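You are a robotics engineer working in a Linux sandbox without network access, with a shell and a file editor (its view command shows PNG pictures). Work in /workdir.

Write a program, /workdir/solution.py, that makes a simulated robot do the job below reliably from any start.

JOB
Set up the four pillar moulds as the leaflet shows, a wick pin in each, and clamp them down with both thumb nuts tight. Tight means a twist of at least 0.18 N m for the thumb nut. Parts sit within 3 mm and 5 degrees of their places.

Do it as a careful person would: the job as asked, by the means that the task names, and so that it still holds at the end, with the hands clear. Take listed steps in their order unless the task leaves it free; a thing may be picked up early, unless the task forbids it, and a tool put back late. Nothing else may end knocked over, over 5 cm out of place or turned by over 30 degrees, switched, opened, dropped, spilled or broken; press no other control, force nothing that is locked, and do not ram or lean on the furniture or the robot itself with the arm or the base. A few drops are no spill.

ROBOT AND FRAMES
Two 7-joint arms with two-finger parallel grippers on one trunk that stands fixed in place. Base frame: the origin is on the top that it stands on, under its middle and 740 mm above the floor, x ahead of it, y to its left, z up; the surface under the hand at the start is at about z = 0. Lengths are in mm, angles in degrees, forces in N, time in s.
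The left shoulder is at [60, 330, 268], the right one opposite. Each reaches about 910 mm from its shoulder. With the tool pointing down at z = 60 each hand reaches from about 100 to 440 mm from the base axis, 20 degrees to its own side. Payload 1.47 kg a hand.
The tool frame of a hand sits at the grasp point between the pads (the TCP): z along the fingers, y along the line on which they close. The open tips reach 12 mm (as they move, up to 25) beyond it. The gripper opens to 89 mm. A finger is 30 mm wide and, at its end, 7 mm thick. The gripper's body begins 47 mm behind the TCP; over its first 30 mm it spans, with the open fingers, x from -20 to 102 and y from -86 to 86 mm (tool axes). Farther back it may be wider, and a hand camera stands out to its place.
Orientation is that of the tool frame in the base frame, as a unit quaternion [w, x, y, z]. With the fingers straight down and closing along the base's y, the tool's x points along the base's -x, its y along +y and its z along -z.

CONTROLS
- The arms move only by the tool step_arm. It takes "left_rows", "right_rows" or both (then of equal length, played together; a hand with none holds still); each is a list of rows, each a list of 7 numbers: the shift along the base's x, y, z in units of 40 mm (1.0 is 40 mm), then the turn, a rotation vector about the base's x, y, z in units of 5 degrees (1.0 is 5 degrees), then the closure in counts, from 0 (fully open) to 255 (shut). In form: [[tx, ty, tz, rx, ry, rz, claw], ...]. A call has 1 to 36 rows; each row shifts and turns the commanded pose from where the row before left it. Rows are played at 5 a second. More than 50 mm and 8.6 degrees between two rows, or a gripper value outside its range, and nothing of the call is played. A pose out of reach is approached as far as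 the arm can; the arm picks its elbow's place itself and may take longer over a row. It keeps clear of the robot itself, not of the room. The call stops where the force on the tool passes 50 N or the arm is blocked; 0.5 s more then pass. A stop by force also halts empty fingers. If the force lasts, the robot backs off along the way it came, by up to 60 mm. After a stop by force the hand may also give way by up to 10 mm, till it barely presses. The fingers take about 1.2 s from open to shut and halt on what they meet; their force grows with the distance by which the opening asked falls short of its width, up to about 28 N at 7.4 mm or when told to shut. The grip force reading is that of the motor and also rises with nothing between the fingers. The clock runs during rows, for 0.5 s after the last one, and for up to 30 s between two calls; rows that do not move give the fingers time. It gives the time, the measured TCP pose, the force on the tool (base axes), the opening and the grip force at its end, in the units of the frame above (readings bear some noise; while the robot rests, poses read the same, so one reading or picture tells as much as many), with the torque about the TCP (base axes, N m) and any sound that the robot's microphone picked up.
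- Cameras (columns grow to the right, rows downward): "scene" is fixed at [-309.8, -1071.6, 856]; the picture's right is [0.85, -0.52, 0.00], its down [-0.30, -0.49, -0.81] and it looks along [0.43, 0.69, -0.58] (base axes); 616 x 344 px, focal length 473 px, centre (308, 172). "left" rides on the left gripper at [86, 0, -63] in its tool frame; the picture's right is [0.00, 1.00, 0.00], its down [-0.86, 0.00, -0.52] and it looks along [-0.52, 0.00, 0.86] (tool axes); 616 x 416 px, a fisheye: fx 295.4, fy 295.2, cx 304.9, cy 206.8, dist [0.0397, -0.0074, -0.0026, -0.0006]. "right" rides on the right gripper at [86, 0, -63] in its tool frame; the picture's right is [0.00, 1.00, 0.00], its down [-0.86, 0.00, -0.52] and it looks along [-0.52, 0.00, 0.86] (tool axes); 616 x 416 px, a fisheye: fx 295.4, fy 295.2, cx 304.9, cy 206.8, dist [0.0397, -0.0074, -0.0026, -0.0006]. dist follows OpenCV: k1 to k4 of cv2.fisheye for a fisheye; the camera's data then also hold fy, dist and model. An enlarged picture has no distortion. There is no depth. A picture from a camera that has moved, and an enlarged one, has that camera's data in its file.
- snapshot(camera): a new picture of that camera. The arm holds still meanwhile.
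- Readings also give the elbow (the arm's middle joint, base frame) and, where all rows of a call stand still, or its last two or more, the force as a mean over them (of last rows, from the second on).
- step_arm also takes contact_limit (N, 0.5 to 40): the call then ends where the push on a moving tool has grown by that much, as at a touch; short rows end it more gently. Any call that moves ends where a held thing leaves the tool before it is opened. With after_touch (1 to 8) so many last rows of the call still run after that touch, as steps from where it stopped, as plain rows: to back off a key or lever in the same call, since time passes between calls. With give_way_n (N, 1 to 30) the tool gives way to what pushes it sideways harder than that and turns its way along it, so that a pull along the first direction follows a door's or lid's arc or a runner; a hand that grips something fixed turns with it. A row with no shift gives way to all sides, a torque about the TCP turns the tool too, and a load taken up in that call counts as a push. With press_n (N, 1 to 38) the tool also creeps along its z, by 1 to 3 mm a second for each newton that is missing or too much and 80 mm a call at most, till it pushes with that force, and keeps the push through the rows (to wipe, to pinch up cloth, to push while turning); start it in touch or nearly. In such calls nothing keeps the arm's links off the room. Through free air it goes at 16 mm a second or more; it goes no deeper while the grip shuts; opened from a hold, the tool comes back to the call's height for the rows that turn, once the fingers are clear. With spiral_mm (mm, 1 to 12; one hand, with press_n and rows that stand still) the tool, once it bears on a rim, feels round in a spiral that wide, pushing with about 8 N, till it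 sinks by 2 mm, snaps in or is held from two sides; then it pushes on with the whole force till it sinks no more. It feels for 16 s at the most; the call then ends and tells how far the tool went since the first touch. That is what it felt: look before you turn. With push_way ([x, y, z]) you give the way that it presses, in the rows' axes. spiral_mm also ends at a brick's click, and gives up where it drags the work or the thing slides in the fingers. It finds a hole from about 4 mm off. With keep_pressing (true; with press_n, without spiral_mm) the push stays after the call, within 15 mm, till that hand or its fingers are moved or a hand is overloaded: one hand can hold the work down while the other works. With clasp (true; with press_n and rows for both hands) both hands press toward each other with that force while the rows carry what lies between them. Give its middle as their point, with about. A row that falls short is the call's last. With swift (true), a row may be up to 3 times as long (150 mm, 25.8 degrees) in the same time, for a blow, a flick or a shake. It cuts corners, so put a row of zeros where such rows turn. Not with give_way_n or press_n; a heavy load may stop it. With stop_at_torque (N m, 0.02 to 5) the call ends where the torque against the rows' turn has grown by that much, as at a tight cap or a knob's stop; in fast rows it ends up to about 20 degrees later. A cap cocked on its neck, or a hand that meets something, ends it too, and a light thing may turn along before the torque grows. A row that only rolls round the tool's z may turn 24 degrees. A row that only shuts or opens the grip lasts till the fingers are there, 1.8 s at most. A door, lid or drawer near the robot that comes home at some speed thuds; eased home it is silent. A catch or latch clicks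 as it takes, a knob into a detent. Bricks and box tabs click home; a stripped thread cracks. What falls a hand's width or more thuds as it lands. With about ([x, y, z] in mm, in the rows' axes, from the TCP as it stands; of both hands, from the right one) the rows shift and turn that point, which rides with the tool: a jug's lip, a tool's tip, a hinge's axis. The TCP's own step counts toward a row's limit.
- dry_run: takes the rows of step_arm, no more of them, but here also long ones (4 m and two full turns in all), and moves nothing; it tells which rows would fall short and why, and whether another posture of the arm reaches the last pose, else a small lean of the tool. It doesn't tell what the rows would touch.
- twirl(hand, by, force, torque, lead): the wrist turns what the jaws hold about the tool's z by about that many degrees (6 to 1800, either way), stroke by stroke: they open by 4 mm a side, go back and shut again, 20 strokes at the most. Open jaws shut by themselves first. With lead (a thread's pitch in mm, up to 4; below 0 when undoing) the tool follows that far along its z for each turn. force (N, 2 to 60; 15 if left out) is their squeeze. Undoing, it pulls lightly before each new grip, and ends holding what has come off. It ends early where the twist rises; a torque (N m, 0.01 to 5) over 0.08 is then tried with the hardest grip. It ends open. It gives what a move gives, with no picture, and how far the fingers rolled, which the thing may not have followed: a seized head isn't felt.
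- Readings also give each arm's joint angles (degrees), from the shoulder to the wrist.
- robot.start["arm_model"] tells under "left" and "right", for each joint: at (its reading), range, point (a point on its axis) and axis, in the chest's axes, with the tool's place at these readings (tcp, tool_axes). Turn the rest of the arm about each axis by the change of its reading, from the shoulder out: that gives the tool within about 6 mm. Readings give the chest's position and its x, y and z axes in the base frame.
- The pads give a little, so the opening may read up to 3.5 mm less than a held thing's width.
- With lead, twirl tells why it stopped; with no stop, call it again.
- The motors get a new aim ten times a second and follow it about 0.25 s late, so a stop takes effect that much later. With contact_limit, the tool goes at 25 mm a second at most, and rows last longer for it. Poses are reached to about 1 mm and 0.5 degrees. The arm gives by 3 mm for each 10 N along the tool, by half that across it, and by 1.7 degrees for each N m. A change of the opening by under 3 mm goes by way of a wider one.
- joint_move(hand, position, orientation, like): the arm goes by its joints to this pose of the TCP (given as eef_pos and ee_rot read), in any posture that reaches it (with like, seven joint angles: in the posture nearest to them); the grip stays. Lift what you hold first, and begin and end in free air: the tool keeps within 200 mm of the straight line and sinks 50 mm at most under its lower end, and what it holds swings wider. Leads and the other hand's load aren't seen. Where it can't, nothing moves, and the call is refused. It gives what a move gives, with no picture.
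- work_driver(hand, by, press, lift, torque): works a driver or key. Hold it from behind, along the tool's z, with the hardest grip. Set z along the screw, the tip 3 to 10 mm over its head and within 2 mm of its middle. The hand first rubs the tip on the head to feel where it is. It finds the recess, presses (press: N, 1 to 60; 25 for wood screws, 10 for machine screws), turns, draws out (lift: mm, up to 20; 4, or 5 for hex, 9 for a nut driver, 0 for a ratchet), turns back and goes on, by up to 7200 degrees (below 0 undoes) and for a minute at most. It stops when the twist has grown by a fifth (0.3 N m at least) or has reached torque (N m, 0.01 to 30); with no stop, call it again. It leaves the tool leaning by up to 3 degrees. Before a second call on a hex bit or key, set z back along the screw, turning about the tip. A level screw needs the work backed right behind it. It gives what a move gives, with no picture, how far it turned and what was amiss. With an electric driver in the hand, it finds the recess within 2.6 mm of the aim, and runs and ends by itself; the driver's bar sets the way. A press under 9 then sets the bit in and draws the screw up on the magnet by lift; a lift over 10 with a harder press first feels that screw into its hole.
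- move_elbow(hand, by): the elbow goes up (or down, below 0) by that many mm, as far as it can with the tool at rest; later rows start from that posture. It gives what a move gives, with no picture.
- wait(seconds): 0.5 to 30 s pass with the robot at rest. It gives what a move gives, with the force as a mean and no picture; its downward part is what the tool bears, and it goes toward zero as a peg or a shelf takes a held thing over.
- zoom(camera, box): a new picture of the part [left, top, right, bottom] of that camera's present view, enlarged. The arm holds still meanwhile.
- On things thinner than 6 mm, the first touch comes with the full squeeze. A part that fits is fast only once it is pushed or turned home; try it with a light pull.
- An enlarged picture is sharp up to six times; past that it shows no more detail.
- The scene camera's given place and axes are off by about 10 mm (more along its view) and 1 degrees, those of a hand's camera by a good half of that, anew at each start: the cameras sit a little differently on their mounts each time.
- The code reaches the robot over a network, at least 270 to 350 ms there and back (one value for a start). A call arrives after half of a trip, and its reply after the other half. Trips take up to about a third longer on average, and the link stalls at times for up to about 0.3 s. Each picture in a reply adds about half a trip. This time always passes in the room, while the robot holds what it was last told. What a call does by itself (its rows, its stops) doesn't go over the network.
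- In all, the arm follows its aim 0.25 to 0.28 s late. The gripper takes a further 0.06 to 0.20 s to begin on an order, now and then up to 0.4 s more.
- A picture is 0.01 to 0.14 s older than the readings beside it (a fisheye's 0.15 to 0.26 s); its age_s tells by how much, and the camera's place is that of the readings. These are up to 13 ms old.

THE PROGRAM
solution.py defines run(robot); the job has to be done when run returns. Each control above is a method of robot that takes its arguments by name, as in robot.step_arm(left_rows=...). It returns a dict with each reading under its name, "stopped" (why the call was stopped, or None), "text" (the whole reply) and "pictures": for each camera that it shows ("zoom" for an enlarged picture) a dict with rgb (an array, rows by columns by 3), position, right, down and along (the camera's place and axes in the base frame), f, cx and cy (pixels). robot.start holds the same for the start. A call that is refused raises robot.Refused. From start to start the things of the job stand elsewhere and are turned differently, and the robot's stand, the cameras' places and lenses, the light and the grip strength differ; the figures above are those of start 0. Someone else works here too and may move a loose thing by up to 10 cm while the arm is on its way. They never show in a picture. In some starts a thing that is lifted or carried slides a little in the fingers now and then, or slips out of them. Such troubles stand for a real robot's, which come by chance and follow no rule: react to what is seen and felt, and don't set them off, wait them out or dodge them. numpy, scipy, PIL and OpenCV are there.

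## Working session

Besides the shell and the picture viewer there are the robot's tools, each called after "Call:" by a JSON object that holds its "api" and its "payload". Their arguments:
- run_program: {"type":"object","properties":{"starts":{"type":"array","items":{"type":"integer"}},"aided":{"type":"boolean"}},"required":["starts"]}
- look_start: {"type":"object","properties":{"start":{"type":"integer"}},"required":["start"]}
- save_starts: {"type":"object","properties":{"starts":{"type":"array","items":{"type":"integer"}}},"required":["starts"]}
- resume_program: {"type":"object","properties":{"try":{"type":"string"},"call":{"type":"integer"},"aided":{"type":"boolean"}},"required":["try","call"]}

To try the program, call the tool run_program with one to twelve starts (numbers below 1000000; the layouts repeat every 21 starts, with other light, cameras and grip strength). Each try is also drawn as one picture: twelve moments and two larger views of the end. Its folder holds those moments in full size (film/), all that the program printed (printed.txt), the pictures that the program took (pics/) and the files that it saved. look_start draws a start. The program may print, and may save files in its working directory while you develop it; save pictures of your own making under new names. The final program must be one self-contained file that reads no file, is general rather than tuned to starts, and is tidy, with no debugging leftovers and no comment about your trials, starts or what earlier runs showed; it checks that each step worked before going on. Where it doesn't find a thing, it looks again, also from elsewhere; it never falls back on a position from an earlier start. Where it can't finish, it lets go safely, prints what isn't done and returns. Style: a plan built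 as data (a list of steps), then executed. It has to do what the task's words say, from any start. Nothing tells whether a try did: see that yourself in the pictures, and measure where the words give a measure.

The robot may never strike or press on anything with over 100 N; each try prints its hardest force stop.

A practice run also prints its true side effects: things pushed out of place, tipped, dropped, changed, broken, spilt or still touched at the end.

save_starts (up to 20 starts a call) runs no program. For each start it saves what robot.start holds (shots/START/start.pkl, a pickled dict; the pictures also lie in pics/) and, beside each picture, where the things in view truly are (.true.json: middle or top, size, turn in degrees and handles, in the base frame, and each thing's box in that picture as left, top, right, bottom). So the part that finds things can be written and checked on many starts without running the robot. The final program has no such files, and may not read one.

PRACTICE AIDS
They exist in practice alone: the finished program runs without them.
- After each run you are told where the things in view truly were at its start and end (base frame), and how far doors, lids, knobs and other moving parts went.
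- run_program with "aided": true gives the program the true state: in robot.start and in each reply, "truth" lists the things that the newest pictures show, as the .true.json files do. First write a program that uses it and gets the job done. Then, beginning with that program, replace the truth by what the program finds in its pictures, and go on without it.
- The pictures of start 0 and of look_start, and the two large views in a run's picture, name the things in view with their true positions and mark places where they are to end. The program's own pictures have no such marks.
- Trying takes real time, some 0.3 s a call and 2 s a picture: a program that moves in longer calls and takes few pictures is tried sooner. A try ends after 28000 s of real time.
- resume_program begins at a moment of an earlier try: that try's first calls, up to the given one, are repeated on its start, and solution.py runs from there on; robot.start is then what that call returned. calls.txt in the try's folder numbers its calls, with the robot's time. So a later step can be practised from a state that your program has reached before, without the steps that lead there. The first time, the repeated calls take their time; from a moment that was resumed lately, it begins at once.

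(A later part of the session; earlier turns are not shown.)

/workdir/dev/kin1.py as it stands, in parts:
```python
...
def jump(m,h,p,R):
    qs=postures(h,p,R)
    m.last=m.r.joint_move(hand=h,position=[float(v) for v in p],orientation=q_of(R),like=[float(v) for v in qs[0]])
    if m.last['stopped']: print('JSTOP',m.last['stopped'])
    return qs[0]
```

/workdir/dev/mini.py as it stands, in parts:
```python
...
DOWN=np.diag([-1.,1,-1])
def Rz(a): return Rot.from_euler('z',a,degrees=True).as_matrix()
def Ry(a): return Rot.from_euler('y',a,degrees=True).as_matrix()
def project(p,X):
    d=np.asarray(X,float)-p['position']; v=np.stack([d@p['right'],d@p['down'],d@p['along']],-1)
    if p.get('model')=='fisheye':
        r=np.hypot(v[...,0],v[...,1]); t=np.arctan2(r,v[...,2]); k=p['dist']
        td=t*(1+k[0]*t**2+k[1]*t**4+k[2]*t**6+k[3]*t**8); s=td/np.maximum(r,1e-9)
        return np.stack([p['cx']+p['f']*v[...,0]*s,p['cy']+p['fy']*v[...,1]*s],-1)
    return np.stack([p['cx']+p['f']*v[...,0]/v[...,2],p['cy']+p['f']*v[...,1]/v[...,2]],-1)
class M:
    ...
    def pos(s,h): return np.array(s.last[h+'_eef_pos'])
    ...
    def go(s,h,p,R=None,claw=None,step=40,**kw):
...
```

Call:
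{"api": "run_program", "payload": {"starts": [9,10,11,12,13,14,15,16,17,18,19,20], "aided": true}}

```text
start 9: the program ran to its end; ended at 56 s after 30 calls; force stops 0; side effects: none; picture: runs/010_start9/film.png
truly, at the start (base frame, mm): mould base plate middle [325.0, 89.0, 70.0], turned -95.0 degrees; red mould foot middle [212.0, 136.0, 10.0], turned -93.0 degrees; wick pin middle [364.0, -147.0, 50.0], turned -89.0 degrees; widest mould tube middle [530.0, 342.0, 45.0], turned 157.0 degrees; red centring cap middle [101.0, -133.0, 7.0], turned -39.0 degrees; yellow mould foot middle [331.0, 351.0, 10.0], turned 108.0 degrees; wick pin middle [406.0, -171.0, 50.0], turned -88.0 degrees; wide mould tube middle [389.0, 435.0, 45.0], turned 78.0 degrees; yellow centring cap middle [210.0, 55.0, 7.0], turned 98.0 degrees; wick pin middle [451.0, -112.0, 50.0], turned -73.0 degrees; slim mould tube middle [245.0, 431.0, 45.0], turned -103.0 degrees; green centring cap middle [100.0, -227.0, 7.0], turned -23.0 degrees; blue mould foot middle [148.0, 280.0, 10.0], turned -96.0 degrees; wick pin middle [530.0, -206.0, 50.0], turned -98.0 degrees; slimmest mould tube middle [364.0, 510.0, 45.0], turned -102.0 degrees; blue centring cap middle [129.0, -9.0, 7.0], turned 3.0 degrees
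truly, at the end (base frame, mm): mould base plate middle [325.0, 89.0, 70.0], turned -95.0 degrees; red mould foot middle [212.0, 136.0, 10.0], turned -93.0 degrees; wick pin middle [364.0, -147.0, 50.0], turned -89.0 degrees; widest mould tube middle [530.0, 342.0, 45.0], turned 157.0 degrees; red centring cap middle [101.0, -133.0, 7.0], turned -39.0 degrees; yellow mould foot middle [331.0, 351.0, 10.0], turned 108.0 degrees; wick pin middle [406.0, -171.0, 50.0], turned -88.0 degrees; wide mould tube middle [389.0, 435.0, 45.0], turned 78.0 degrees; yellow centring cap middle [210.0, 55.0, 7.0], turned 98.0 degrees; green mould foot middle [112.0, 512.0, 10.0], turned -95.0 degrees; wick pin middle [451.0, -112.0, 50.0], turned -73.0 degrees; slim mould tube middle [245.0, 431.0, 45.0], turned -103.0 degrees; green centring cap middle [100.0, -227.0, 7.0], turned -23.0 degrees; blue mould foot middle [148.0, 280.0, 10.0], turned -96.0 degrees; wick pin middle [530.0, -206.0, 50.0], turned -98.0 degrees; slimmest mould tube middle [364.0, 510.0, 45.0], turned -102.0 degrees
real 78.17465591430664

start 10: the program ran to its end; ended at 60 s after 30 calls; force stops 0; side effects: none; picture: runs/010_start10/film.png
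truly, at the start (base frame, mm): mould base plate middle [369.0, 15.0, 70.0], turned -90.0 degrees; red mould foot middle [144.0, 63.0, 10.0], turned 154.0 degrees; wick pin middle [406.0, -221.0, 50.0], turned -72.0 degrees; widest mould tube middle [257.0, 388.0, 45.0], turned 12.0 degrees; red centring cap middle [85.0, -170.0, 7.0], turned -45.0 degrees; yellow mould foot middle [157.0, 158.0, 10.0], turned -17.0 degrees; wick pin middle [344.0, -299.0, 50.0], turned -94.0 degrees; wide mould tube middle [508.0, 271.0, 45.0], turned -168.0 degrees; yellow centring cap middle [176.0, -370.0, 7.0], turned 130.0 degrees; green mould foot middle [494.0, 350.0, 10.0], turned -104.0 degrees; wick pin middle [468.0, -181.0, 50.0], turned -85.0 degrees; slim mould tube middle [423.0, 293.0, 45.0], turned -119.0 degrees; green centring cap middle [208.0, -271.0, 7.0], turned -152.0 degrees; blue mould foot middle [225.0, 257.0, 10.0], turned -157.0 degrees; wick pin middle [515.0, -281.0, 50.0], turned -68.0 degrees; slimmest mould tube middle [280.0, 105.0, 45.0], turned 23.0 degrees
truly, at the end (base frame, mm): mould base plate middle [369.0, 15.0, 70.0], turned -90.0 degrees; red mould foot middle [144.0, 63.0, 10.0], turned 154.0 degrees; wick pin middle [406.0, -221.0, 50.0], turned -72.0 degrees; widest mould tube middle [257.0, 388.0, 45.0], turned 12.0 degrees; red centring cap middle [85.0, -170.0, 7.0], turned -45.0 degrees; yellow mould foot middle [157.0, 158.0, 10.0], turned -17.0 degrees; wick pin middle [344.0, -299.0, 50.0], turned -94.0 degrees; wide mould tube middle [508.0, 271.0, 45.0], turned -168.0 degrees; yellow centring cap middle [176.0, -370.0, 7.0], turned 130.0 degrees; green mould foot middle [494.0, 350.0, 10.0], turned -104.0 degrees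; wick pin middle [468.0, -181.0, 50.0], turned -85.0 degrees; slim mould tube middle [423.0, 293.0, 45.0], turned -119.0 degrees; green centring cap middle [208.0, -271.0, 7.0], turned -152.0 degrees; blue mould foot middle [225.0, 257.0, 10.0], turned -157.0 degrees; wick pin middle [515.0, -281.0, 50.0], turned -68.0 degrees; slimmest mould tube middle [280.0, 105.0, 45.0], turned 23.0 degrees
real 94.82741141319275

start 11: the program ran to its end; ended at 58 s after 30 calls; force stops 0; side effects: none; picture: runs/010_start11/film.png
truly, at the start (base frame, mm): mould base plate middle [303.0, -13.0, 70.0], turned -89.0 degrees; red mould foot middle [172.0, 231.0, 10.0], turned 98.0 degrees; wick pin middle [326.0, -264.0, 50.0], turned -68.0 degrees; widest mould tube middle [401.0, 211.0, 45.0], turned -152.0 degrees; red centring cap middle [259.0, -281.0, 7.0], turned -83.0 degrees; yellow mould foot middle [105.0, 110.0, 10.0], turned 18.0 degrees; wick pin middle [410.0, -180.0, 50.0], turned -113.0 degrees; wide mould tube middle [321.0, 309.0, 45.0], turned 76.0 degrees; yellow centring cap middle [243.0, -388.0, 7.0], turned -141.0 degrees; green mould foot middle [262.0, 417.0, 10.0], turned -118.0 degrees; wick pin middle [386.0, -249.0, 50.0], turned -81.0 degrees; slim mould tube middle [154.0, 419.0, 45.0], turned -27.0 degrees; green centring cap middle [522.0, -369.0, 7.0], turned 68.0 degrees; blue mould foot middle [528.0, 275.0, 10.0], turned -167.0 degrees; wick pin middle [483.0, -285.0, 50.0], turned -81.0 degrees; slimmest mould tube middle [286.0, 212.0, 45.0], turned -169.0 degrees
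truly, at the end (base frame, mm): mould base plate middle [303.0, -13.0, 70.0], turned -89.0 degrees; red mould foot middle [172.0, 231.0, 10.0], turned 98.0 degrees; wick pin middle [326.0, -264.0, 50.0], turned -68.0 degrees; widest mould tube middle [401.0, 211.0, 45.0], turned -152.0 degrees; red centring cap middle [259.0, -281.0, 7.0], turned -83.0 degrees; yellow mould foot middle [105.0, 110.0, 10.0], turned 18.0 degrees; wick pin middle [410.0, -180.0, 50.0], turned -113.0 degrees; wide mould tube middle [321.0, 309.0, 45.0], turned 76.0 degrees; yellow centring cap middle [243.0, -388.0, 7.0], turned -141.0 degrees; green mould foot middle [262.0, 417.0, 10.0], turned -118.0 degrees; wick pin middle [386.0, -249.0, 50.0], turned -81.0 degrees; slim mould tube middle [154.0, 419.0, 45.0], turned -27.0 degrees; green centring cap middle [522.0, -369.0, 7.0], turned 68.0 degrees; blue mould foot middle [528.0, 275.0, 10.0], turned -167.0 degrees; wick pin middle [483.0, -285.0, 50.0], turned -81.0 degrees; slimmest mould tube middle [286.0, 212.0, 45.0], turned -169.0 degrees
real 77.3825855255127

start 12: the program ran to its end; ended at 56 s after 30 calls; force stops 0; side effects: none; picture: runs/010_start12/film.png
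truly, at the start (base frame, mm): mould base plate middle [399.0, 123.0, 70.0], turned -92.0 degrees; red mould foot middle [631.0, 345.0, 10.0], turned 93.0 degrees; wick pin middle [402.0, -78.0, 50.0], turned -88.0 degrees; widest mould tube middle [602.0, 468.0, 45.0], turned 164.0 degrees; red centring cap middle [192.0, -179.0, 7.0], turned 59.0 degrees; yellow mould foot middle [160.0, 423.0, 10.0], turned -171.0 degrees; wick pin middle [471.0, -99.0, 50.0], turned -115.0 degrees; wide mould tube middle [390.0, 462.0, 45.0], turned -161.0 degrees; yellow centring cap middle [234.0, -272.0, 7.0], turned 7.0 degrees; green mould foot middle [307.0, 347.0, 10.0], turned 111.0 degrees; wick pin middle [474.0, -182.0, 50.0], turned -82.0 degrees; slim mould tube middle [310.0, 443.0, 45.0], turned -81.0 degrees; green centring cap middle [564.0, -210.0, 7.0], turned 108.0 degrees; wick pin middle [442.0, -259.0, 50.0], turned -67.0 degrees; slimmest mould tube middle [256.0, 23.0, 45.0], turned -11.0 degrees; blue centring cap middle [271.0, 204.0, 7.0], turned -159.0 degrees
truly, at the end (base frame, mm): mould base plate middle [399.0, 123.0, 70.0], turned -92.0 degrees; red mould foot middle [631.0, 345.0, 10.0], turned 93.0 degrees; wick pin middle [402.0, -78.0, 50.0], turned -88.0 degrees; widest mould tube middle [602.0, 468.0, 45.0], turned 164.0 degrees; red centring cap middle [192.0, -179.0, 7.0], turned 59.0 degrees; yellow mould foot middle [160.0, 423.0, 10.0], turned -171.0 degrees; wick pin middle [471.0, -99.0, 50.0], turned -115.0 degrees; wide mould tube middle [390.0, 462.0, 45.0], turned -161.0 degrees; yellow centring cap middle [234.0, -272.0, 7.0], turned 7.0 degrees; green mould foot middle [307.0, 347.0, 10.0], turned 111.0 degrees;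 wick pin middle [474.0, -182.0, 50.0], turned -82.0 degrees; slim mould tube middle [310.0, 443.0, 45.0], turned -81.0 degrees; green centring cap middle [564.0, -210.0, 7.0], turned 108.0 degrees; wick pin middle [442.0, -259.0, 50.0], turned -67.0 degrees; slimmest mould tube middle [256.0, 23.0, 45.0], turned -11.0 degrees; blue centring cap middle [271.0, 204.0, 7.0], turned -159.0 degrees
real 93.93873023986816

start 13: the program ran to its end; ended at 57 s after 30 calls; force stops 0; side effects: none; picture: runs/010_start13/film.png
truly, at the start (base frame, mm): mould base plate middle [327.0, 131.0, 70.0], turned 85.0 degrees; red mould foot middle [283.0, 544.0, 10.0], turned -147.0 degrees; wick pin middle [339.0, -99.0, 50.0], turned -60.0 degrees; widest mould tube middle [314.0, 364.0, 45.0], turned -51.0 degrees; red centring cap middle [291.0, -271.0, 7.0], turned 48.0 degrees; yellow mould foot middle [597.0, 423.0, 10.0], turned 18.0 degrees; wick pin middle [272.0, -94.0, 50.0], turned -63.0 degrees; wide mould tube middle [573.0, 510.0, 45.0], turned 123.0 degrees; yellow centring cap middle [165.0, 85.0, 7.0], turned -158.0 degrees; green mould foot middle [191.0, 168.0, 10.0], turned -117.0 degrees; wick pin middle [349.0, -152.0, 50.0], turned -100.0 degrees; slim mould tube middle [405.0, 440.0, 45.0], turned -110.0 degrees; green centring cap middle [454.0, -149.0, 7.0], turned 96.0 degrees; blue mould foot middle [203.0, 363.0, 10.0], turned -39.0 degrees; wick pin middle [434.0, -63.0, 50.0], turned -99.0 degrees; slimmest mould tube middle [243.0, 437.0, 45.0], turned 11.0 degrees
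truly, at the end (base frame, mm): mould base plate middle [327.0, 131.0, 70.0], turned 85.0 degrees; red mould foot middle [283.0, 544.0, 10.0], turned -147.0 degrees; wick pin middle [339.0, -99.0, 50.0], turned -60.0 degrees; widest mould tube middle [314.0, 364.0, 45.0], turned -51.0 degrees; red centring cap middle [291.0, -271.0, 7.0], turned 48.0 degrees; yellow mould foot middle [597.0, 423.0, 10.0], turned 18.0 degrees; wick pin middle [272.0, -94.0, 50.0], turned -63.0 degrees; wide mould tube middle [573.0, 510.0, 45.0], turned 123.0 degrees; yellow centring cap middle [165.0, 85.0, 7.0], turned -158.0 degrees; green mould foot middle [191.0, 168.0, 10.0], turned -117.0 degrees; wick pin middle [349.0, -152.0, 50.0], turned -100.0 degrees; slim mould tube middle [405.0, 440.0, 45.0], turned -110.0 degrees; green centring cap middle [454.0, -149.0, 7.0], turned 96.0 degrees; blue mould foot middle [203.0, 363.0, 10.0], turned -39.0 degrees; wick pin middle [434.0, -63.0, 50.0], turned -99.0 degrees; slimmest mould tube middle [243.0, 437.0, 45.0], turned 11.0 degrees
real 76.24316191673279

start 14: the program ran to its end; ended at 57 s after 30 calls; force stops 0; side effects: none; picture: runs/010_start14/film.png
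truly, at the start (base frame, mm): mould base plate middle [328.0, 174.0, 70.0], turned -88.0 degrees; red mould foot middle [517.0, 527.0, 10.0], turned -176.0 degrees; wick pin middle [277.0, -105.0, 50.0], turned -68.0 degrees; widest mould tube middle [283.0, 457.0, 45.0], turned -125.0 degrees; red centring cap middle [388.0, -301.0, 7.0], turned 126.0 degrees; yellow mould foot middle [84.0, 191.0, 10.0], turned 7.0 degrees; wick pin middle [407.0, -113.0, 50.0], turned -62.0 degrees; wide mould tube middle [208.0, 289.0, 45.0], turned -166.0 degrees; yellow centring cap middle [199.0, 171.0, 7.0], turned -173.0 degrees; green mould foot middle [304.0, 568.0, 10.0], turned 96.0 degrees; wick pin middle [442.0, -30.0, 50.0], turned -58.0 degrees; slim mould tube middle [140.0, 456.0, 45.0], turned 124.0 degrees; green centring cap middle [503.0, -236.0, 7.0], turned 76.0 degrees; blue mould foot middle [186.0, 519.0, 10.0], turned 9.0 degrees; wick pin middle [414.0, -181.0, 50.0], turned -98.0 degrees; slimmest mould tube middle [123.0, 96.0, 45.0], turned -4.0 degrees
truly, at the end (base frame, mm): mould base plate middle [328.0, 174.0, 70.0], turned -88.0 degrees; red mould foot middle [517.0, 527.0, 10.0], turned -176.0 degrees; wick pin middle [277.0, -105.0, 50.0], turned -68.0 degrees; widest mould tube middle [283.0, 457.0, 45.0], turned -125.0 degrees; red centring cap middle [388.0, -301.0, 7.0], turned 126.0 degrees; yellow mould foot middle [84.0, 191.0, 10.0], turned 7.0 degrees; wick pin middle [407.0, -113.0, 50.0], turned -62.0 degrees; wide mould tube middle [208.0, 289.0, 45.0], turned -166.0 degrees; yellow centring cap middle [199.0, 171.0, 7.0], turned -173.0 degrees; green mould foot middle [304.0, 568.0, 10.0], turned 96.0 degrees; wick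 pin middle [442.0, -30.0, 50.0], turned -58.0 degrees; slim mould tube middle [140.0, 456.0, 45.0], turned 124.0 degrees; green centring cap middle [503.0, -236.0, 7.0], turned 76.0 degrees; blue mould foot middle [186.0, 519.0, 10.0], turned 9.0 degrees; wick pin middle [414.0, -181.0, 50.0], turned -98.0 degrees; slimmest mould tube middle [123.0, 96.0, 45.0], turned -4.0 degrees
real 87.47852516174316

start 15: the program ran to its end; ended at 55 s after 30 calls; force stops 0; side effects: none; picture: runs/010_start15/film.png
truly, at the start (base frame, mm): mould base plate middle [388.0, 119.0, 70.0], turned -90.0 degrees; red mould foot middle [201.0, 512.0, 10.0], turned -80.0 degrees; wick pin middle [463.0, -77.0, 50.0], turned -115.0 degrees; widest mould tube middle [283.0, 411.0, 45.0], turned 98.0 degrees; red centring cap middle [274.0, -261.0, 7.0], turned 142.0 degrees; yellow mould foot middle [198.0, 274.0, 10.0], turned 139.0 degrees; wick pin middle [409.0, -112.0, 50.0], turned -65.0 degrees; wide mould tube middle [489.0, 435.0, 45.0], turned 73.0 degrees; yellow centring cap middle [313.0, -118.0, 7.0], turned 15.0 degrees; green mould foot middle [258.0, 4.0, 10.0], turned -154.0 degrees; wick pin middle [462.0, -172.0, 50.0], turned -99.0 degrees; slim mould tube middle [640.0, 344.0, 45.0], turned -90.0 degrees; green centring cap middle [368.0, -230.0, 7.0], turned -137.0 degrees; blue mould foot middle [594.0, 458.0, 10.0], turned 16.0 degrees; wick pin middle [445.0, -244.0, 50.0], turned -81.0 degrees; slimmest mould tube middle [271.0, 176.0, 45.0], turned 51.0 degrees
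truly, at the end (base frame, mm): mould base plate middle [388.0, 119.0, 70.0], turned -90.0 degrees; red mould foot middle [201.0, 512.0, 10.0], turned -80.0 degrees; wick pin middle [463.0, -77.0, 50.0], turned -115.0 degrees; widest mould tube middle [283.0, 411.0, 45.0], turned 98.0 degrees; red centring cap middle [274.0, -261.0, 7.0], turned 142.0 degrees; yellow mould foot middle [198.0, 274.0, 10.0], turned 139.0 degrees; wick pin middle [409.0, -112.0, 50.0], turned -65.0 degrees; wide mould tube middle [489.0, 435.0, 45.0], turned 73.0 degrees; yellow centring cap middle [313.0, -118.0, 7.0], turned 15.0 degrees; green mould foot middle [258.0, 4.0, 10.0], turned -154.0 degrees; wick pin middle [462.0, -172.0, 50.0], turned -99.0 degrees; slim mould tube middle [640.0, 344.0, 45.0], turned -90.0 degrees; green centring cap middle [368.0, -230.0, 7.0], turned -137.0 degrees; blue mould foot middle [594.0, 458.0, 10.0], turned 16.0 degrees; wick pin middle [445.0, -244.0, 50.0], turned -81.0 degrees; slimmest mould tube middle [271.0, 176.0, 45.0], turned 51.0 degrees
real 78.48265552520752

start 16: the program ran to its end; ended at 59 s after 30 calls; force stops 0; side effects: none; picture: runs/010_start16/film.png
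truly, at the start (base frame, mm): mould base plate middle [376.0, 129.0, 70.0], turned -90.0 degrees; red mould foot middle [380.0, 362.0, 10.0], turned 7.0 degrees; wick pin middle [456.0, -137.0, 50.0], turned -82.0 degrees; widest mould tube middle [645.0, 366.0, 45.0], turned -49.0 degrees; red centring cap middle [280.0, -134.0, 7.0], turned -62.0 degrees; yellow mould foot middle [282.0, 515.0, 10.0], turned -12.0 degrees; wick pin middle [441.0, -228.0, 50.0], turned -83.0 degrees; wide mould tube middle [185.0, 363.0, 45.0], turned -59.0 degrees; yellow centring cap middle [659.0, -188.0, 7.0], turned -166.0 degrees; green mould foot middle [139.0, 51.0, 10.0], turned -38.0 degrees; wick pin middle [497.0, -100.0, 50.0], turned -98.0 degrees; slim mould tube middle [295.0, 407.0, 45.0], turned -15.0 degrees; green centring cap middle [277.0, -15.0, 7.0], turned -76.0 degrees; blue mould foot middle [247.0, 173.0, 10.0], turned -90.0 degrees; wick pin middle [514.0, -210.0, 50.0], turned -67.0 degrees; slimmest mould tube middle [252.0, 288.0, 45.0], turned -34.0 degrees
truly, at the end (base frame, mm): mould base plate middle [376.0, 129.0, 70.0], turned -90.0 degrees; red mould foot middle [380.0, 362.0, 10.0], turned 7.0 degrees; wick pin middle [456.0, -137.0, 50.0], turned -82.0 degrees; widest mould tube middle [645.0, 366.0, 45.0], turned -49.0 degrees; red centring cap middle [280.0, -134.0, 7.0], turned -62.0 degrees; yellow mould foot middle [282.0, 515.0, 10.0], turned -12.0 degrees; wick pin middle [441.0, -228.0, 50.0], turned -83.0 degrees; wide mould tube middle [185.0, 363.0, 45.0], turned -59.0 degrees; yellow centring cap middle [659.0, -188.0, 7.0], turned -166.0 degrees; green mould foot middle [139.0, 51.0, 10.0], turned -38.0 degrees;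 wick pin middle [497.0, -100.0, 50.0], turned -98.0 degrees; slim mould tube middle [295.0, 407.0, 45.0], turned -15.0 degrees; green centring cap middle [277.0, -15.0, 7.0], turned -76.0 degrees; blue mould foot middle [247.0, 173.0, 10.0], turned -90.0 degrees; wick pin middle [514.0, -210.0, 50.0], turned -67.0 degrees; slimmest mould tube middle [252.0, 288.0, 45.0], turned -34.0 degrees
real 86.84678220748901

start 17: the program ran to its end; ended at 56 s after 30 calls; force stops 0; side effects: none; picture: runs/010_start17/film.png
truly, at the start (base frame, mm): mould base plate middle [374.0, 147.0, 70.0], turned -92.0 degrees; red mould foot middle [365.0, 496.0, 10.0], turned -116.0 degrees; wick pin middle [404.0, -152.0, 50.0], turned -62.0 degrees; widest mould tube middle [477.0, 391.0, 45.0], turned 115.0 degrees; red centring cap middle [310.0, -143.0, 7.0], turned -21.0 degrees; yellow mould foot middle [177.0, 157.0, 10.0], turned -142.0 degrees; wick pin middle [431.0, -227.0, 50.0], turned -78.0 degrees; wide mould tube middle [519.0, 467.0, 45.0], turned 68.0 degrees; yellow centring cap middle [170.0, -66.0, 7.0], turned 147.0 degrees; green mould foot middle [598.0, 399.0, 10.0], turned -34.0 degrees; wick pin middle [444.0, -98.0, 50.0], turned -60.0 degrees; slim mould tube middle [375.0, 374.0, 45.0], turned 84.0 degrees; green centring cap middle [288.0, -323.0, 7.0], turned -140.0 degrees; blue mould foot middle [198.0, 290.0, 10.0], turned 77.0 degrees; wick pin middle [552.0, -197.0, 50.0], turned -64.0 degrees; slimmest mould tube middle [387.0, -90.0, 45.0], turned 97.0 degrees
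truly, at the end (base frame, mm): mould base plate middle [374.0, 147.0, 70.0], turned -92.0 degrees; red mould foot middle [365.0, 496.0, 10.0], turned -116.0 degrees; wick pin middle [404.0, -152.0, 50.0], turned -62.0 degrees; widest mould tube middle [477.0, 391.0, 45.0], turned 115.0 degrees; red centring cap middle [310.0, -143.0, 7.0], turned -21.0 degrees; yellow mould foot middle [177.0, 157.0, 10.0], turned -142.0 degrees; wick pin middle [431.0, -227.0, 50.0], turned -78.0 degrees; wide mould tube middle [519.0, 467.0, 45.0], turned 68.0 degrees; yellow centring cap middle [170.0, -66.0, 7.0], turned 147.0 degrees; green mould foot middle [598.0, 399.0, 10.0], turned -34.0 degrees; wick pin middle [444.0, -98.0, 50.0], turned -60.0 degrees; slim mould tube middle [375.0, 374.0, 45.0], turned 84.0 degrees; green centring cap middle [288.0, -323.0, 7.0], turned -140.0 degrees; blue mould foot middle [198.0, 290.0, 10.0], turned 77.0 degrees; wick pin middle [552.0, -197.0, 50.0], turned -64.0 degrees; slimmest mould tube middle [387.0, -90.0, 45.0], turned 97.0 degrees
real 93.49769806861877

start 18: the program ran to its end; ended at 55 s after 30 calls; force stops 0; side effects: none; picture: runs/010_start18/film.png
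truly, at the start (base frame, mm): mould base plate middle [387.0, 89.0, 70.0], turned -87.0 degrees; red mould foot middle [270.0, 241.0, 10.0], turned -93.0 degrees; wick pin middle [370.0, -148.0, 50.0], turned -118.0 degrees; widest mould tube middle [402.0, 334.0, 45.0], turned 49.0 degrees; red centring cap middle [250.0, -121.0, 7.0], turned 115.0 degrees; yellow mould foot middle [162.0, 267.0, 10.0], turned -58.0 degrees; wick pin middle [422.0, -236.0, 50.0], turned -77.0 degrees; wide mould tube middle [533.0, 462.0, 45.0], turned -135.0 degrees; yellow centring cap middle [286.0, 26.0, 7.0], turned -105.0 degrees; green mould foot middle [277.0, 159.0, 10.0], turned 54.0 degrees; wick pin middle [455.0, -165.0, 50.0], turned -78.0 degrees; slim mould tube middle [497.0, 389.0, 45.0], turned 12.0 degrees; green centring cap middle [642.0, -217.0, 7.0], turned -164.0 degrees; blue mould foot middle [255.0, 515.0, 10.0], turned 6.0 degrees; wick pin middle [483.0, -89.0, 50.0], turned -70.0 degrees; slimmest mould tube middle [95.0, 125.0, 45.0], turned -15.0 degrees
truly, at the end (base frame, mm): mould base plate middle [387.0, 89.0, 70.0], turned -87.0 degrees; red mould foot middle [270.0, 241.0, 10.0], turned -93.0 degrees; wick pin middle [370.0, -148.0, 50.0], turned -118.0 degrees; widest mould tube middle [402.0, 334.0, 45.0], turned 49.0 degrees; red centring cap middle [250.0, -121.0, 7.0], turned 115.0 degrees; yellow mould foot middle [162.0, 267.0, 10.0], turned -58.0 degrees; wick pin middle [422.0, -236.0, 50.0], turned -77.0 degrees; wide mould tube middle [533.0, 462.0, 45.0], turned -135.0 degrees; yellow centring cap middle [286.0, 26.0, 7.0], turned -105.0 degrees; green mould foot middle [277.0, 159.0, 10.0], turned 54.0 degrees; wick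 pin middle [455.0, -165.0, 50.0], turned -78.0 degrees; slim mould tube middle [497.0, 389.0, 45.0], turned 12.0 degrees; green centring cap middle [642.0, -217.0, 7.0], turned -164.0 degrees; blue mould foot middle [255.0, 515.0, 10.0], turned 6.0 degrees; wick pin middle [483.0, -89.0, 50.0], turned -70.0 degrees; slimmest mould tube middle [95.0, 125.0, 45.0], turned -15.0 degrees
real 90.7595603466034

start 19: the program ran to its end; ended at 57 s after 30 calls; force stops 0; side effects: none; picture: runs/010_start19/film.png
truly, at the start (base frame, mm): mould base plate middle [332.0, 47.0, 70.0], turned -102.0 degrees; red mould foot middle [384.0, 313.0, 10.0], turned 178.0 degrees; wick pin middle [413.0, -225.0, 50.0], turned -88.0 degrees; widest mould tube middle [594.0, 312.0, 45.0], turned 86.0 degrees; red centring cap middle [334.0, -302.0, 7.0], turned -43.0 degrees; yellow mould foot middle [488.0, 380.0, 10.0], turned -162.0 degrees; wick pin middle [345.0, -219.0, 50.0], turned -104.0 degrees; wide mould tube middle [255.0, 346.0, 45.0], turned 73.0 degrees; yellow centring cap middle [528.0, -340.0, 7.0], turned -20.0 degrees; green mould foot middle [164.0, 132.0, 10.0], turned -122.0 degrees; wick pin middle [495.0, -244.0, 50.0], turned -98.0 degrees; slim mould tube middle [480.0, 285.0, 45.0], turned -64.0 degrees; green centring cap middle [238.0, -261.0, 7.0], turned -99.0 degrees; blue mould foot middle [135.0, 246.0, 10.0], turned -19.0 degrees; wick pin middle [438.0, -346.0, 50.0], turned -90.0 degrees; slimmest mould tube middle [453.0, 218.0, 45.0], turned 35.0 degrees
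truly, at the end (base frame, mm): mould base plate middle [332.0, 47.0, 70.0], turned -102.0 degrees; red mould foot middle [384.0, 313.0, 10.0], turned 178.0 degrees; wick pin middle [413.0, -225.0, 50.0], turned -88.0 degrees; widest mould tube middle [594.0, 312.0, 45.0], turned 86.0 degrees; red centring cap middle [334.0, -302.0, 7.0], turned -43.0 degrees; yellow mould foot middle [488.0, 380.0, 10.0], turned -162.0 degrees; wick pin middle [345.0, -219.0, 50.0], turned -104.0 degrees; wide mould tube middle [255.0, 346.0, 45.0], turned 73.0 degrees; yellow centring cap middle [528.0, -340.0, 7.0], turned -20.0 degrees; green mould foot middle [164.0, 132.0, 10.0], turned -122.0 degrees; wick pin middle [495.0, -244.0, 50.0], turned -98.0 degrees; slim mould tube middle [480.0, 285.0, 45.0], turned -64.0 degrees; green centring cap middle [238.0, -261.0, 7.0], turned -99.0 degrees; blue mould foot middle [135.0, 246.0, 10.0], turned -19.0 degrees; wick pin middle [438.0, -346.0, 50.0], turned -90.0 degrees; slimmest mould tube middle [453.0, 218.0, 45.0], turned 35.0 degrees
real 92.66334271430969

start 20: the program ran to its end; ended at 58 s after 30 calls; force stops 0; side effects: none; picture: runs/010_start20/film.png
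truly, at the start (base frame, mm): mould base plate middle [379.0, -83.0, 70.0], turned -93.0 degrees; wick pin middle [430.0, -304.0, 50.0], turned -68.0 degrees; widest mould tube middle [468.0, 156.0, 45.0], turned -112.0 degrees; red centring cap middle [239.0, -423.0, 7.0], turned 52.0 degrees; yellow mould foot middle [379.0, 232.0, 10.0], turned -67.0 degrees; wick pin middle [366.0, -418.0, 50.0], turned -72.0 degrees; wide mould tube middle [577.0, 174.0, 45.0], turned 18.0 degrees; yellow centring cap middle [401.0, -520.0, 7.0], turned 136.0 degrees; green mould foot middle [142.0, 123.0, 10.0], turned -8.0 degrees; wick pin middle [494.0, -318.0, 50.0], turned -59.0 degrees; slim mould tube middle [575.0, 272.0, 45.0], turned 46.0 degrees; green centring cap middle [180.0, -142.0, 7.0], turned -137.0 degrees; blue mould foot middle [226.0, 286.0, 10.0], turned 133.0 degrees; wick pin middle [454.0, -404.0, 50.0], turned -64.0 degrees; slimmest mould tube middle [309.0, 124.0, 45.0], turned -99.0 degrees; blue centring cap middle [211.0, -231.0, 7.0], turned 75.0 degrees
truly, at the end (base frame, mm): mould base plate middle [379.0, -83.0, 70.0], turned -93.0 degrees; red mould foot middle [133.0, 217.0, 10.0], turned 57.0 degrees; wick pin middle [430.0, -304.0, 50.0], turned -68.0 degrees; widest mould tube middle [468.0, 156.0, 45.0], turned -112.0 degrees; red centring cap middle [239.0, -423.0, 7.0], turned 52.0 degrees; yellow mould foot middle [379.0, 232.0, 10.0], turned -67.0 degrees; wick pin middle [366.0, -418.0, 50.0], turned -72.0 degrees; wide mould tube middle [577.0, 174.0, 45.0], turned 18.0 degrees; yellow centring cap middle [401.0, -520.0, 7.0], turned 136.0 degrees; green mould foot middle [142.0, 123.0, 10.0], turned -8.0 degrees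; wick pin middle [494.0, -318.0, 50.0], turned -59.0 degrees; slim mould tube middle [575.0, 272.0, 45.0], turned 46.0 degrees; green centring cap middle [180.0, -142.0, 7.0], turned -137.0 degrees; blue mould foot middle [226.0, 286.0, 10.0], turned 133.0 degrees; wick pin middle [454.0, -404.0, 50.0], turned -64.0 degrees; slimmest mould tube middle [309.0, 124.0, 45.0], turned -99.0 degrees
real 94.03807377815247
```

```bash
cd /workdir; mkdir -p data; for s in $(seq 0 20); do cp $(ls runs/0{08,09,10}_start$s/survey.pkl 2>/dev/null) data/survey$s.pkl; done
cat > dev/truth.py <<'E'
import pickle,numpy as np
def load(s):
    d=pickle.load(open(f'/workdir/data/survey{s}.pkl','rb')); T=[]
    for tr in [v['truth'] for v in d['views']]+[d['truth'],d['start']['truth']]:
        for t in tr or []:
            if not any(t['name']==u['name'] and np.linalg.norm(np.subtract(t['centre'],u['centre']))<5 for u in T): T.append(t)
    return d,T
if __name__=='__main__':
    for s in range(21):
        d,T=load(s)
        print(s,len(d['views']),len(T),[(t['name'][:9],t['centre'],t['size'] if s<3 else '',t['yaw']) for t in T if not any(w in t['name'] for w in('foot','cap','tube','pin','plate'))])
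E
python3 dev/truth.py
```

```text
0 12 16 []
1 12 16 []
2 12 17 []
3 12 17 []
4 12 16 []
5 12 16 []
6 12 16 []
7 12 16 []
8 12 16 []
9 12 17 []
10 12 16 []
11 12 16 []
12 12 17 []
13 12 16 []
14 12 16 []
15 12 16 []
16 12 16 []
17 12 16 []
18 12 16 []
19 12 16 []
20 12 17 []
```

```bash
cd /workdir; cat dev/mini.py dev/kin1.py > solution.py; cat >> solution.py <<'E'
import pickle,time
np.set_printoptions(precision=2,suppress=True,linewidth=150)
def run(robot):
    m=M(robot); out=[]
    def cam(h,c,yaw,tilt,half=130):
        R=Rz(yaw)@Ry(31.1-tilt)@DOWN; jump(m,h,np.array(c)-R@np.array([86,0,-63.]),R)
    def shot(h,half,tag):
        z=robot.zoom(camera=h,box=[305-half,207-half,305+half,207+half])['pictures']['zoom']
        out.append((tag,z,m.pos('left'),m.R('left'),m.last['left_grip_width']))
    jump(m,'left',[330,100,260],Rz(180)@DOWN)
    cam('right',[330,-400,330],90,90)
    shot('right',95,'side')
    jump(m,'left',[330,100,260],Rz(90)@DOWN)
    shot('right',95,'open')
    for c in (60,120,180,220,255):
        m.last=robot.step_arm(left_rows=[[0,0,0,0,0,0,c]]); print(c,m.last['left_grip_width'],m.last['left_finger_force'],m.last['time'])
        if c in(120,255): shot('right',95,'c%d'%c)
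    m.claw['left']=255
    cam('right',[450,-120,180],165,85)
    shot('right',110,'mast')
    jump(m,'right',[300,-500,350],Rz(120)@DOWN)
    tgt=np.array([230,-60,120.])
    m.go('left',tgt); print('go',m.pos('left')-tgt,m.last['time'])
    for i in range(2):
        m.last=robot.step_arm(left_rows=[[0,0,0,0,0,0,255]]); print('still',m.pos('left')-tgt,m.last['time'])
    for i in range(2):
        m.go('left',tgt); print('go',m.pos('left')-tgt,m.last['left_ee_rot'],m.last['time'])
    m.go('left',tgt+[0.5,0,0]); print('go',m.pos('left')-tgt,m.last['time'])
    m.go('left',[230,-60,45]); print('go',m.pos('left'),m.last['time'])
    for c in (255,120,0):
        m.go('left',[230,-60,45],claw=c); m.last=robot.step_arm(left_rows=[[0,0,0,0,0,0,c]]*3)
        m.go('left',[230,-60,0],step=2,contact_limit=4); print('touch',c,m.pos('left'),m.last['left_ft_force'],m.last['time'],m.last['left_grip_width'])
        m.last=robot.wait(seconds=0.5);  print('wait',m.pos('left'),m.last['left_ft_force'],m.last['time'])
    print(m.last['text'])
    m.go('left',[230,-60,200])
    pickle.dump(out,open('grip.pkl','wb'))
E
```

```text
(no output)
```

Call:
{"api": "run_program", "payload": {"starts": [1]}}

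```text
start 1: the program ran to its end; ended at 61 s after 35 calls; force stops 0; side effects: none; picture: runs/011_start1/film.png
truly, at the start (base frame, mm): mould base plate middle [394.0, 106.0, 70.0], turned -96.0 degrees; red mould foot middle [454.0, 351.0, 10.0], turned 176.0 degrees; wick pin middle [389.0, -92.0, 50.0], turned -90.0 degrees; widest mould tube middle [526.0, 352.0, 45.0], turned -85.0 degrees; red centring cap middle [292.0, -189.0, 7.0], turned -53.0 degrees; yellow mould foot middle [213.0, 351.0, 10.0], turned -87.0 degrees; wick pin middle [424.0, -184.0, 50.0], turned -59.0 degrees; wide mould tube middle [426.0, 457.0, 45.0], turned -36.0 degrees; yellow centring cap middle [276.0, 113.0, 7.0], turned -71.0 degrees; green mould foot middle [366.0, 348.0, 10.0], turned -36.0 degrees; wick pin middle [503.0, -122.0, 50.0], turned -119.0 degrees; slim mould tube middle [70.0, 227.0, 45.0], turned 177.0 degrees; green centring cap middle [262.0, 16.0, 7.0], turned -146.0 degrees; blue mould foot middle [351.0, 453.0, 10.0], turned -27.0 degrees; wick pin middle [511.0, -178.0, 50.0], turned -61.0 degrees; slimmest mould tube middle [236.0, 184.0, 45.0], turned 78.0 degrees
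truly, at the end (base frame, mm): mould base plate middle [394.0, 106.0, 70.0], turned -96.0 degrees; red mould foot middle [454.0, 351.0, 10.0], turned 176.0 degrees; wick pin middle [389.0, -92.0, 50.0], turned -90.0 degrees; widest mould tube middle [526.0, 352.0, 45.0], turned -85.0 degrees; red centring cap middle [292.0, -189.0, 7.0], turned -53.0 degrees; yellow mould foot middle [213.0, 351.0, 10.0], turned -87.0 degrees; wick pin middle [424.0, -184.0, 50.0], turned -59.0 degrees; wide mould tube middle [426.0, 457.0, 45.0], turned -36.0 degrees; yellow centring cap middle [276.0, 113.0, 7.0], turned -71.0 degrees; green mould foot middle [366.0, 348.0, 10.0], turned -36.0 degrees; wick pin middle [503.0, -122.0, 50.0], turned -119.0 degrees; slim mould tube middle [70.0, 227.0, 45.0], turned 177.0 degrees; green centring cap middle [262.0, 16.0, 7.0], turned -146.0 degrees; blue mould foot middle [351.0, 453.0, 10.0], turned -27.0 degrees; wick pin middle [511.0, -178.0, 50.0], turned -61.0 degrees; slimmest mould tube middle [236.0, 184.0, 45.0], turned 78.0 degrees
60 68.1 0.0 14.5
120 46.9 0.1 16.0
180 26.2 0.0 17.9
220 11.9 0.1 19.3
255 0.0 22.7 20.7
go [-0.4 -0.7 -2. ] 28.7
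still [-0.2 -0.5 -2. ] 29.7
still [-0.2 -0.4 -2.1] 30.7
go [ 0.  -0.4  1.1] [0.0, -0.706, 0.708, -0.001] 31.7
go [0.5 0.5 0.6] [0.0, -0.706, 0.708, -0.001] 32.7
go [0.7 0.2 0.3] 33.8
go [230.7 -60.5  45. ] 35.1
STOP stopped in row 12 (left hand): the force on the tool changed by as much as was asked; the commanded pose now lies on the row's line, as far along as the tool got
touch 255 [229.9 -59.5  24.3] [0.2, -0.5, 0.3] 40.9 0.0
wait [230.  -59.6  24.3] [0.1, 0.0, 0.2] 42.2
STOP stopped in row 13 (left hand): the force on the tool changed by as much as was asked; the commanded pose now lies on the row's line, as far along as the tool got
touch 120 [230.3 -60.   23.4] [-0.2, 0.6, 0.0] 48.6 47.4
wait [230.3 -60.1  23.4] [-1.3, 0.6, -0.3] 50.0
STOP stopped in row 18 (left hand): the force on the tool changed by as much as was asked; the commanded pose now lies on the row's line, as far along as the tool got
touch 0 [230.3 -60.2  12.5] [0.2, -0.6, 1.1] 57.4 88.9
wait [230.2 -60.2  12.5] [0.8, 0.9, 0.2] 58.8
time: 58.8
left_eef_pos: [230.2, -60.2, 12.5]
left_ee_rot: [0.002, -0.706, 0.708, 0.001]
left_ft_force: [0.8, 0.9, 0.2]
left_mean force: [-0.12, -0.03, 0.5]
left_torque: [-0.01, 0.04, 0.0]
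left_grip_width: 88.9
left_finger_force: 0.1
left_joint angles: [48.6, 17.1, 16.7, 137.9, -11.4, 26.3, -15.3]
left_elbow: [138.8, 219.7, 534.0]
right_eef_pos: [300.4, -499.3, 350.3]
right_ee_rot: [0.003, 0.866, -0.5, -0.001]
right_ft_force: [0.1, 0.0, 0.6]
right_mean force: [0.16, 0.19, 0.01]
right_torque: [0.0, 0.01, 0.01]
right_grip_width: 89.1
right_finger_force: 0.1
right_joint angles: [-33.8, -35.6, -0.7, 128.4, -0.7, 87.2, 25.6]
right_elbow: [-43.7, -257.6, 538.0]
chest position: [-0.0, -0.1, 268.1]
chest axes: [[1.0, 0.0, 0.0], [0.0, 1.0, 0.0], [0.0, 0.0, 1.0]]
```

```bash
cd /workdir; head -32 runs/011_start1/printed.txt | cut -c1-200; cat dev/mini.py > /tmp/g.py; cat >> /tmp/g.py <<'E'
import pickle
out=pickle.load(open('runs/011_start1/grip.pkl','rb')); ims=[]
for tag,z,p,R,w in out:
    if tag=='mast':
        u,v=np.meshgrid(np.arange(-200,200,.6),np.arange(450,-30,-.6)); X=np.stack([0*u,u,v],-1); 
    else:
        u,v=np.meshgrid(np.arange(-130,130,.4),np.arange(-280,40,.4)); ax=R[:,0] if tag=='side' else R[:,1]
        X=p+u[...,None]*ax+v[...,None]*R[:,2]
    uv=project(z,X).astype(np.float32); im=cv2.remap(z['rgb'],uv[...,0],uv[...,1],cv2.INTER_LINEAR)
    im=(255*(im/255.)**0.6).astype(np.uint8)
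    for a in range(-500,500,20):
        for k,g in((0,u[0]),(1,v[:,0])):
            i=np.argmin(abs(g-a))
            if abs(g[i]-a)<1:
                if k==0: im[::3,i]=(255,0,0); cv2.putText(im,str(a),(int(i)-10,12),0,.35,(255,255,0))
                else: im[i,::3]=(255,0,0); cv2.putText(im,str(a),(0,int(i)),0,.35,(255,255,0))
    ims.append(im[:800,:650])
cv2.imwrite('/tmp/t.png',np.hstack([ims[0],ims[1],ims[2]])[...,::-1]); cv2.imwrite('/tmp/t2.png',np.hstack([ims[3],ims[4]])[...,::-1])
E
python3 /tmp/g.py
```

```text
60 68.1 0.0 14.5
120 46.9 0.1 16.0
180 26.2 0.0 17.9
220 11.9 0.1 19.3
255 0.0 22.7 20.7
go [-0.4 -0.7 -2. ] 28.7
still [-0.2 -0.5 -2. ] 29.7
still [-0.2 -0.4 -2.1] 30.7
go [ 0.  -0.4  1.1] [0.0, -0.706, 0.708, -0.001] 31.7
go [0.5 0.5 0.6] [0.0, -0.706, 0.708, -0.001] 32.7
go [0.7 0.2 0.3] 33.8
go [230.7 -60.5  45. ] 35.1
STOP stopped in row 12 (left hand): the force on the tool changed by as much as was asked; the commanded pose now lies on the row's line, as far along as the tool got
touch 255 [229.9 -59.5  24.3] [0.2, -0.5, 0.3] 40.9 0.0
wait [230.  -59.6  24.3] [0.1, 0.0, 0.2] 42.2
STOP stopped in row 13 (left hand): the force on the tool changed by as much as was asked; the commanded pose now lies on the row's line, as far along as the tool got
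touch 120 [230.3 -60.   23.4] [-0.2, 0.6, 0.0] 48.6 47.4
wait [230.3 -60.1  23.4] [-1.3, 0.6, -0.3] 50.0
STOP stopped in row 18 (left hand): the force on the tool changed by as much as was asked; the commanded pose now lies on the row's line, as far along as the tool got
touch 0 [230.3 -60.2  12.5] [0.2, -0.6, 1.1] 57.4 88.9
wait [230.2 -60.2  12.5] [0.8, 0.9, 0.2] 58.8
time: 58.8
left_eef_pos: [230.2, -60.2, 12.5]
left_ee_rot: [0.002, -0.706, 0.708, 0.001]
left_ft_force: [0.8, 0.9, 0.2]
left_mean force: [-0.12, -0.03, 0.5]
left_torque: [-0.01, 0.04, 0.0]
left_grip_width: 88.9
left_finger_force: 0.1
left_joint angles: [48.6, 17.1, 16.7, 137.9, -11.4, 26.3, -15.3]
left_elbow: [138.8, 219.7, 534.0]
right_eef_pos: [300.4, -499.3, 350.3]
```

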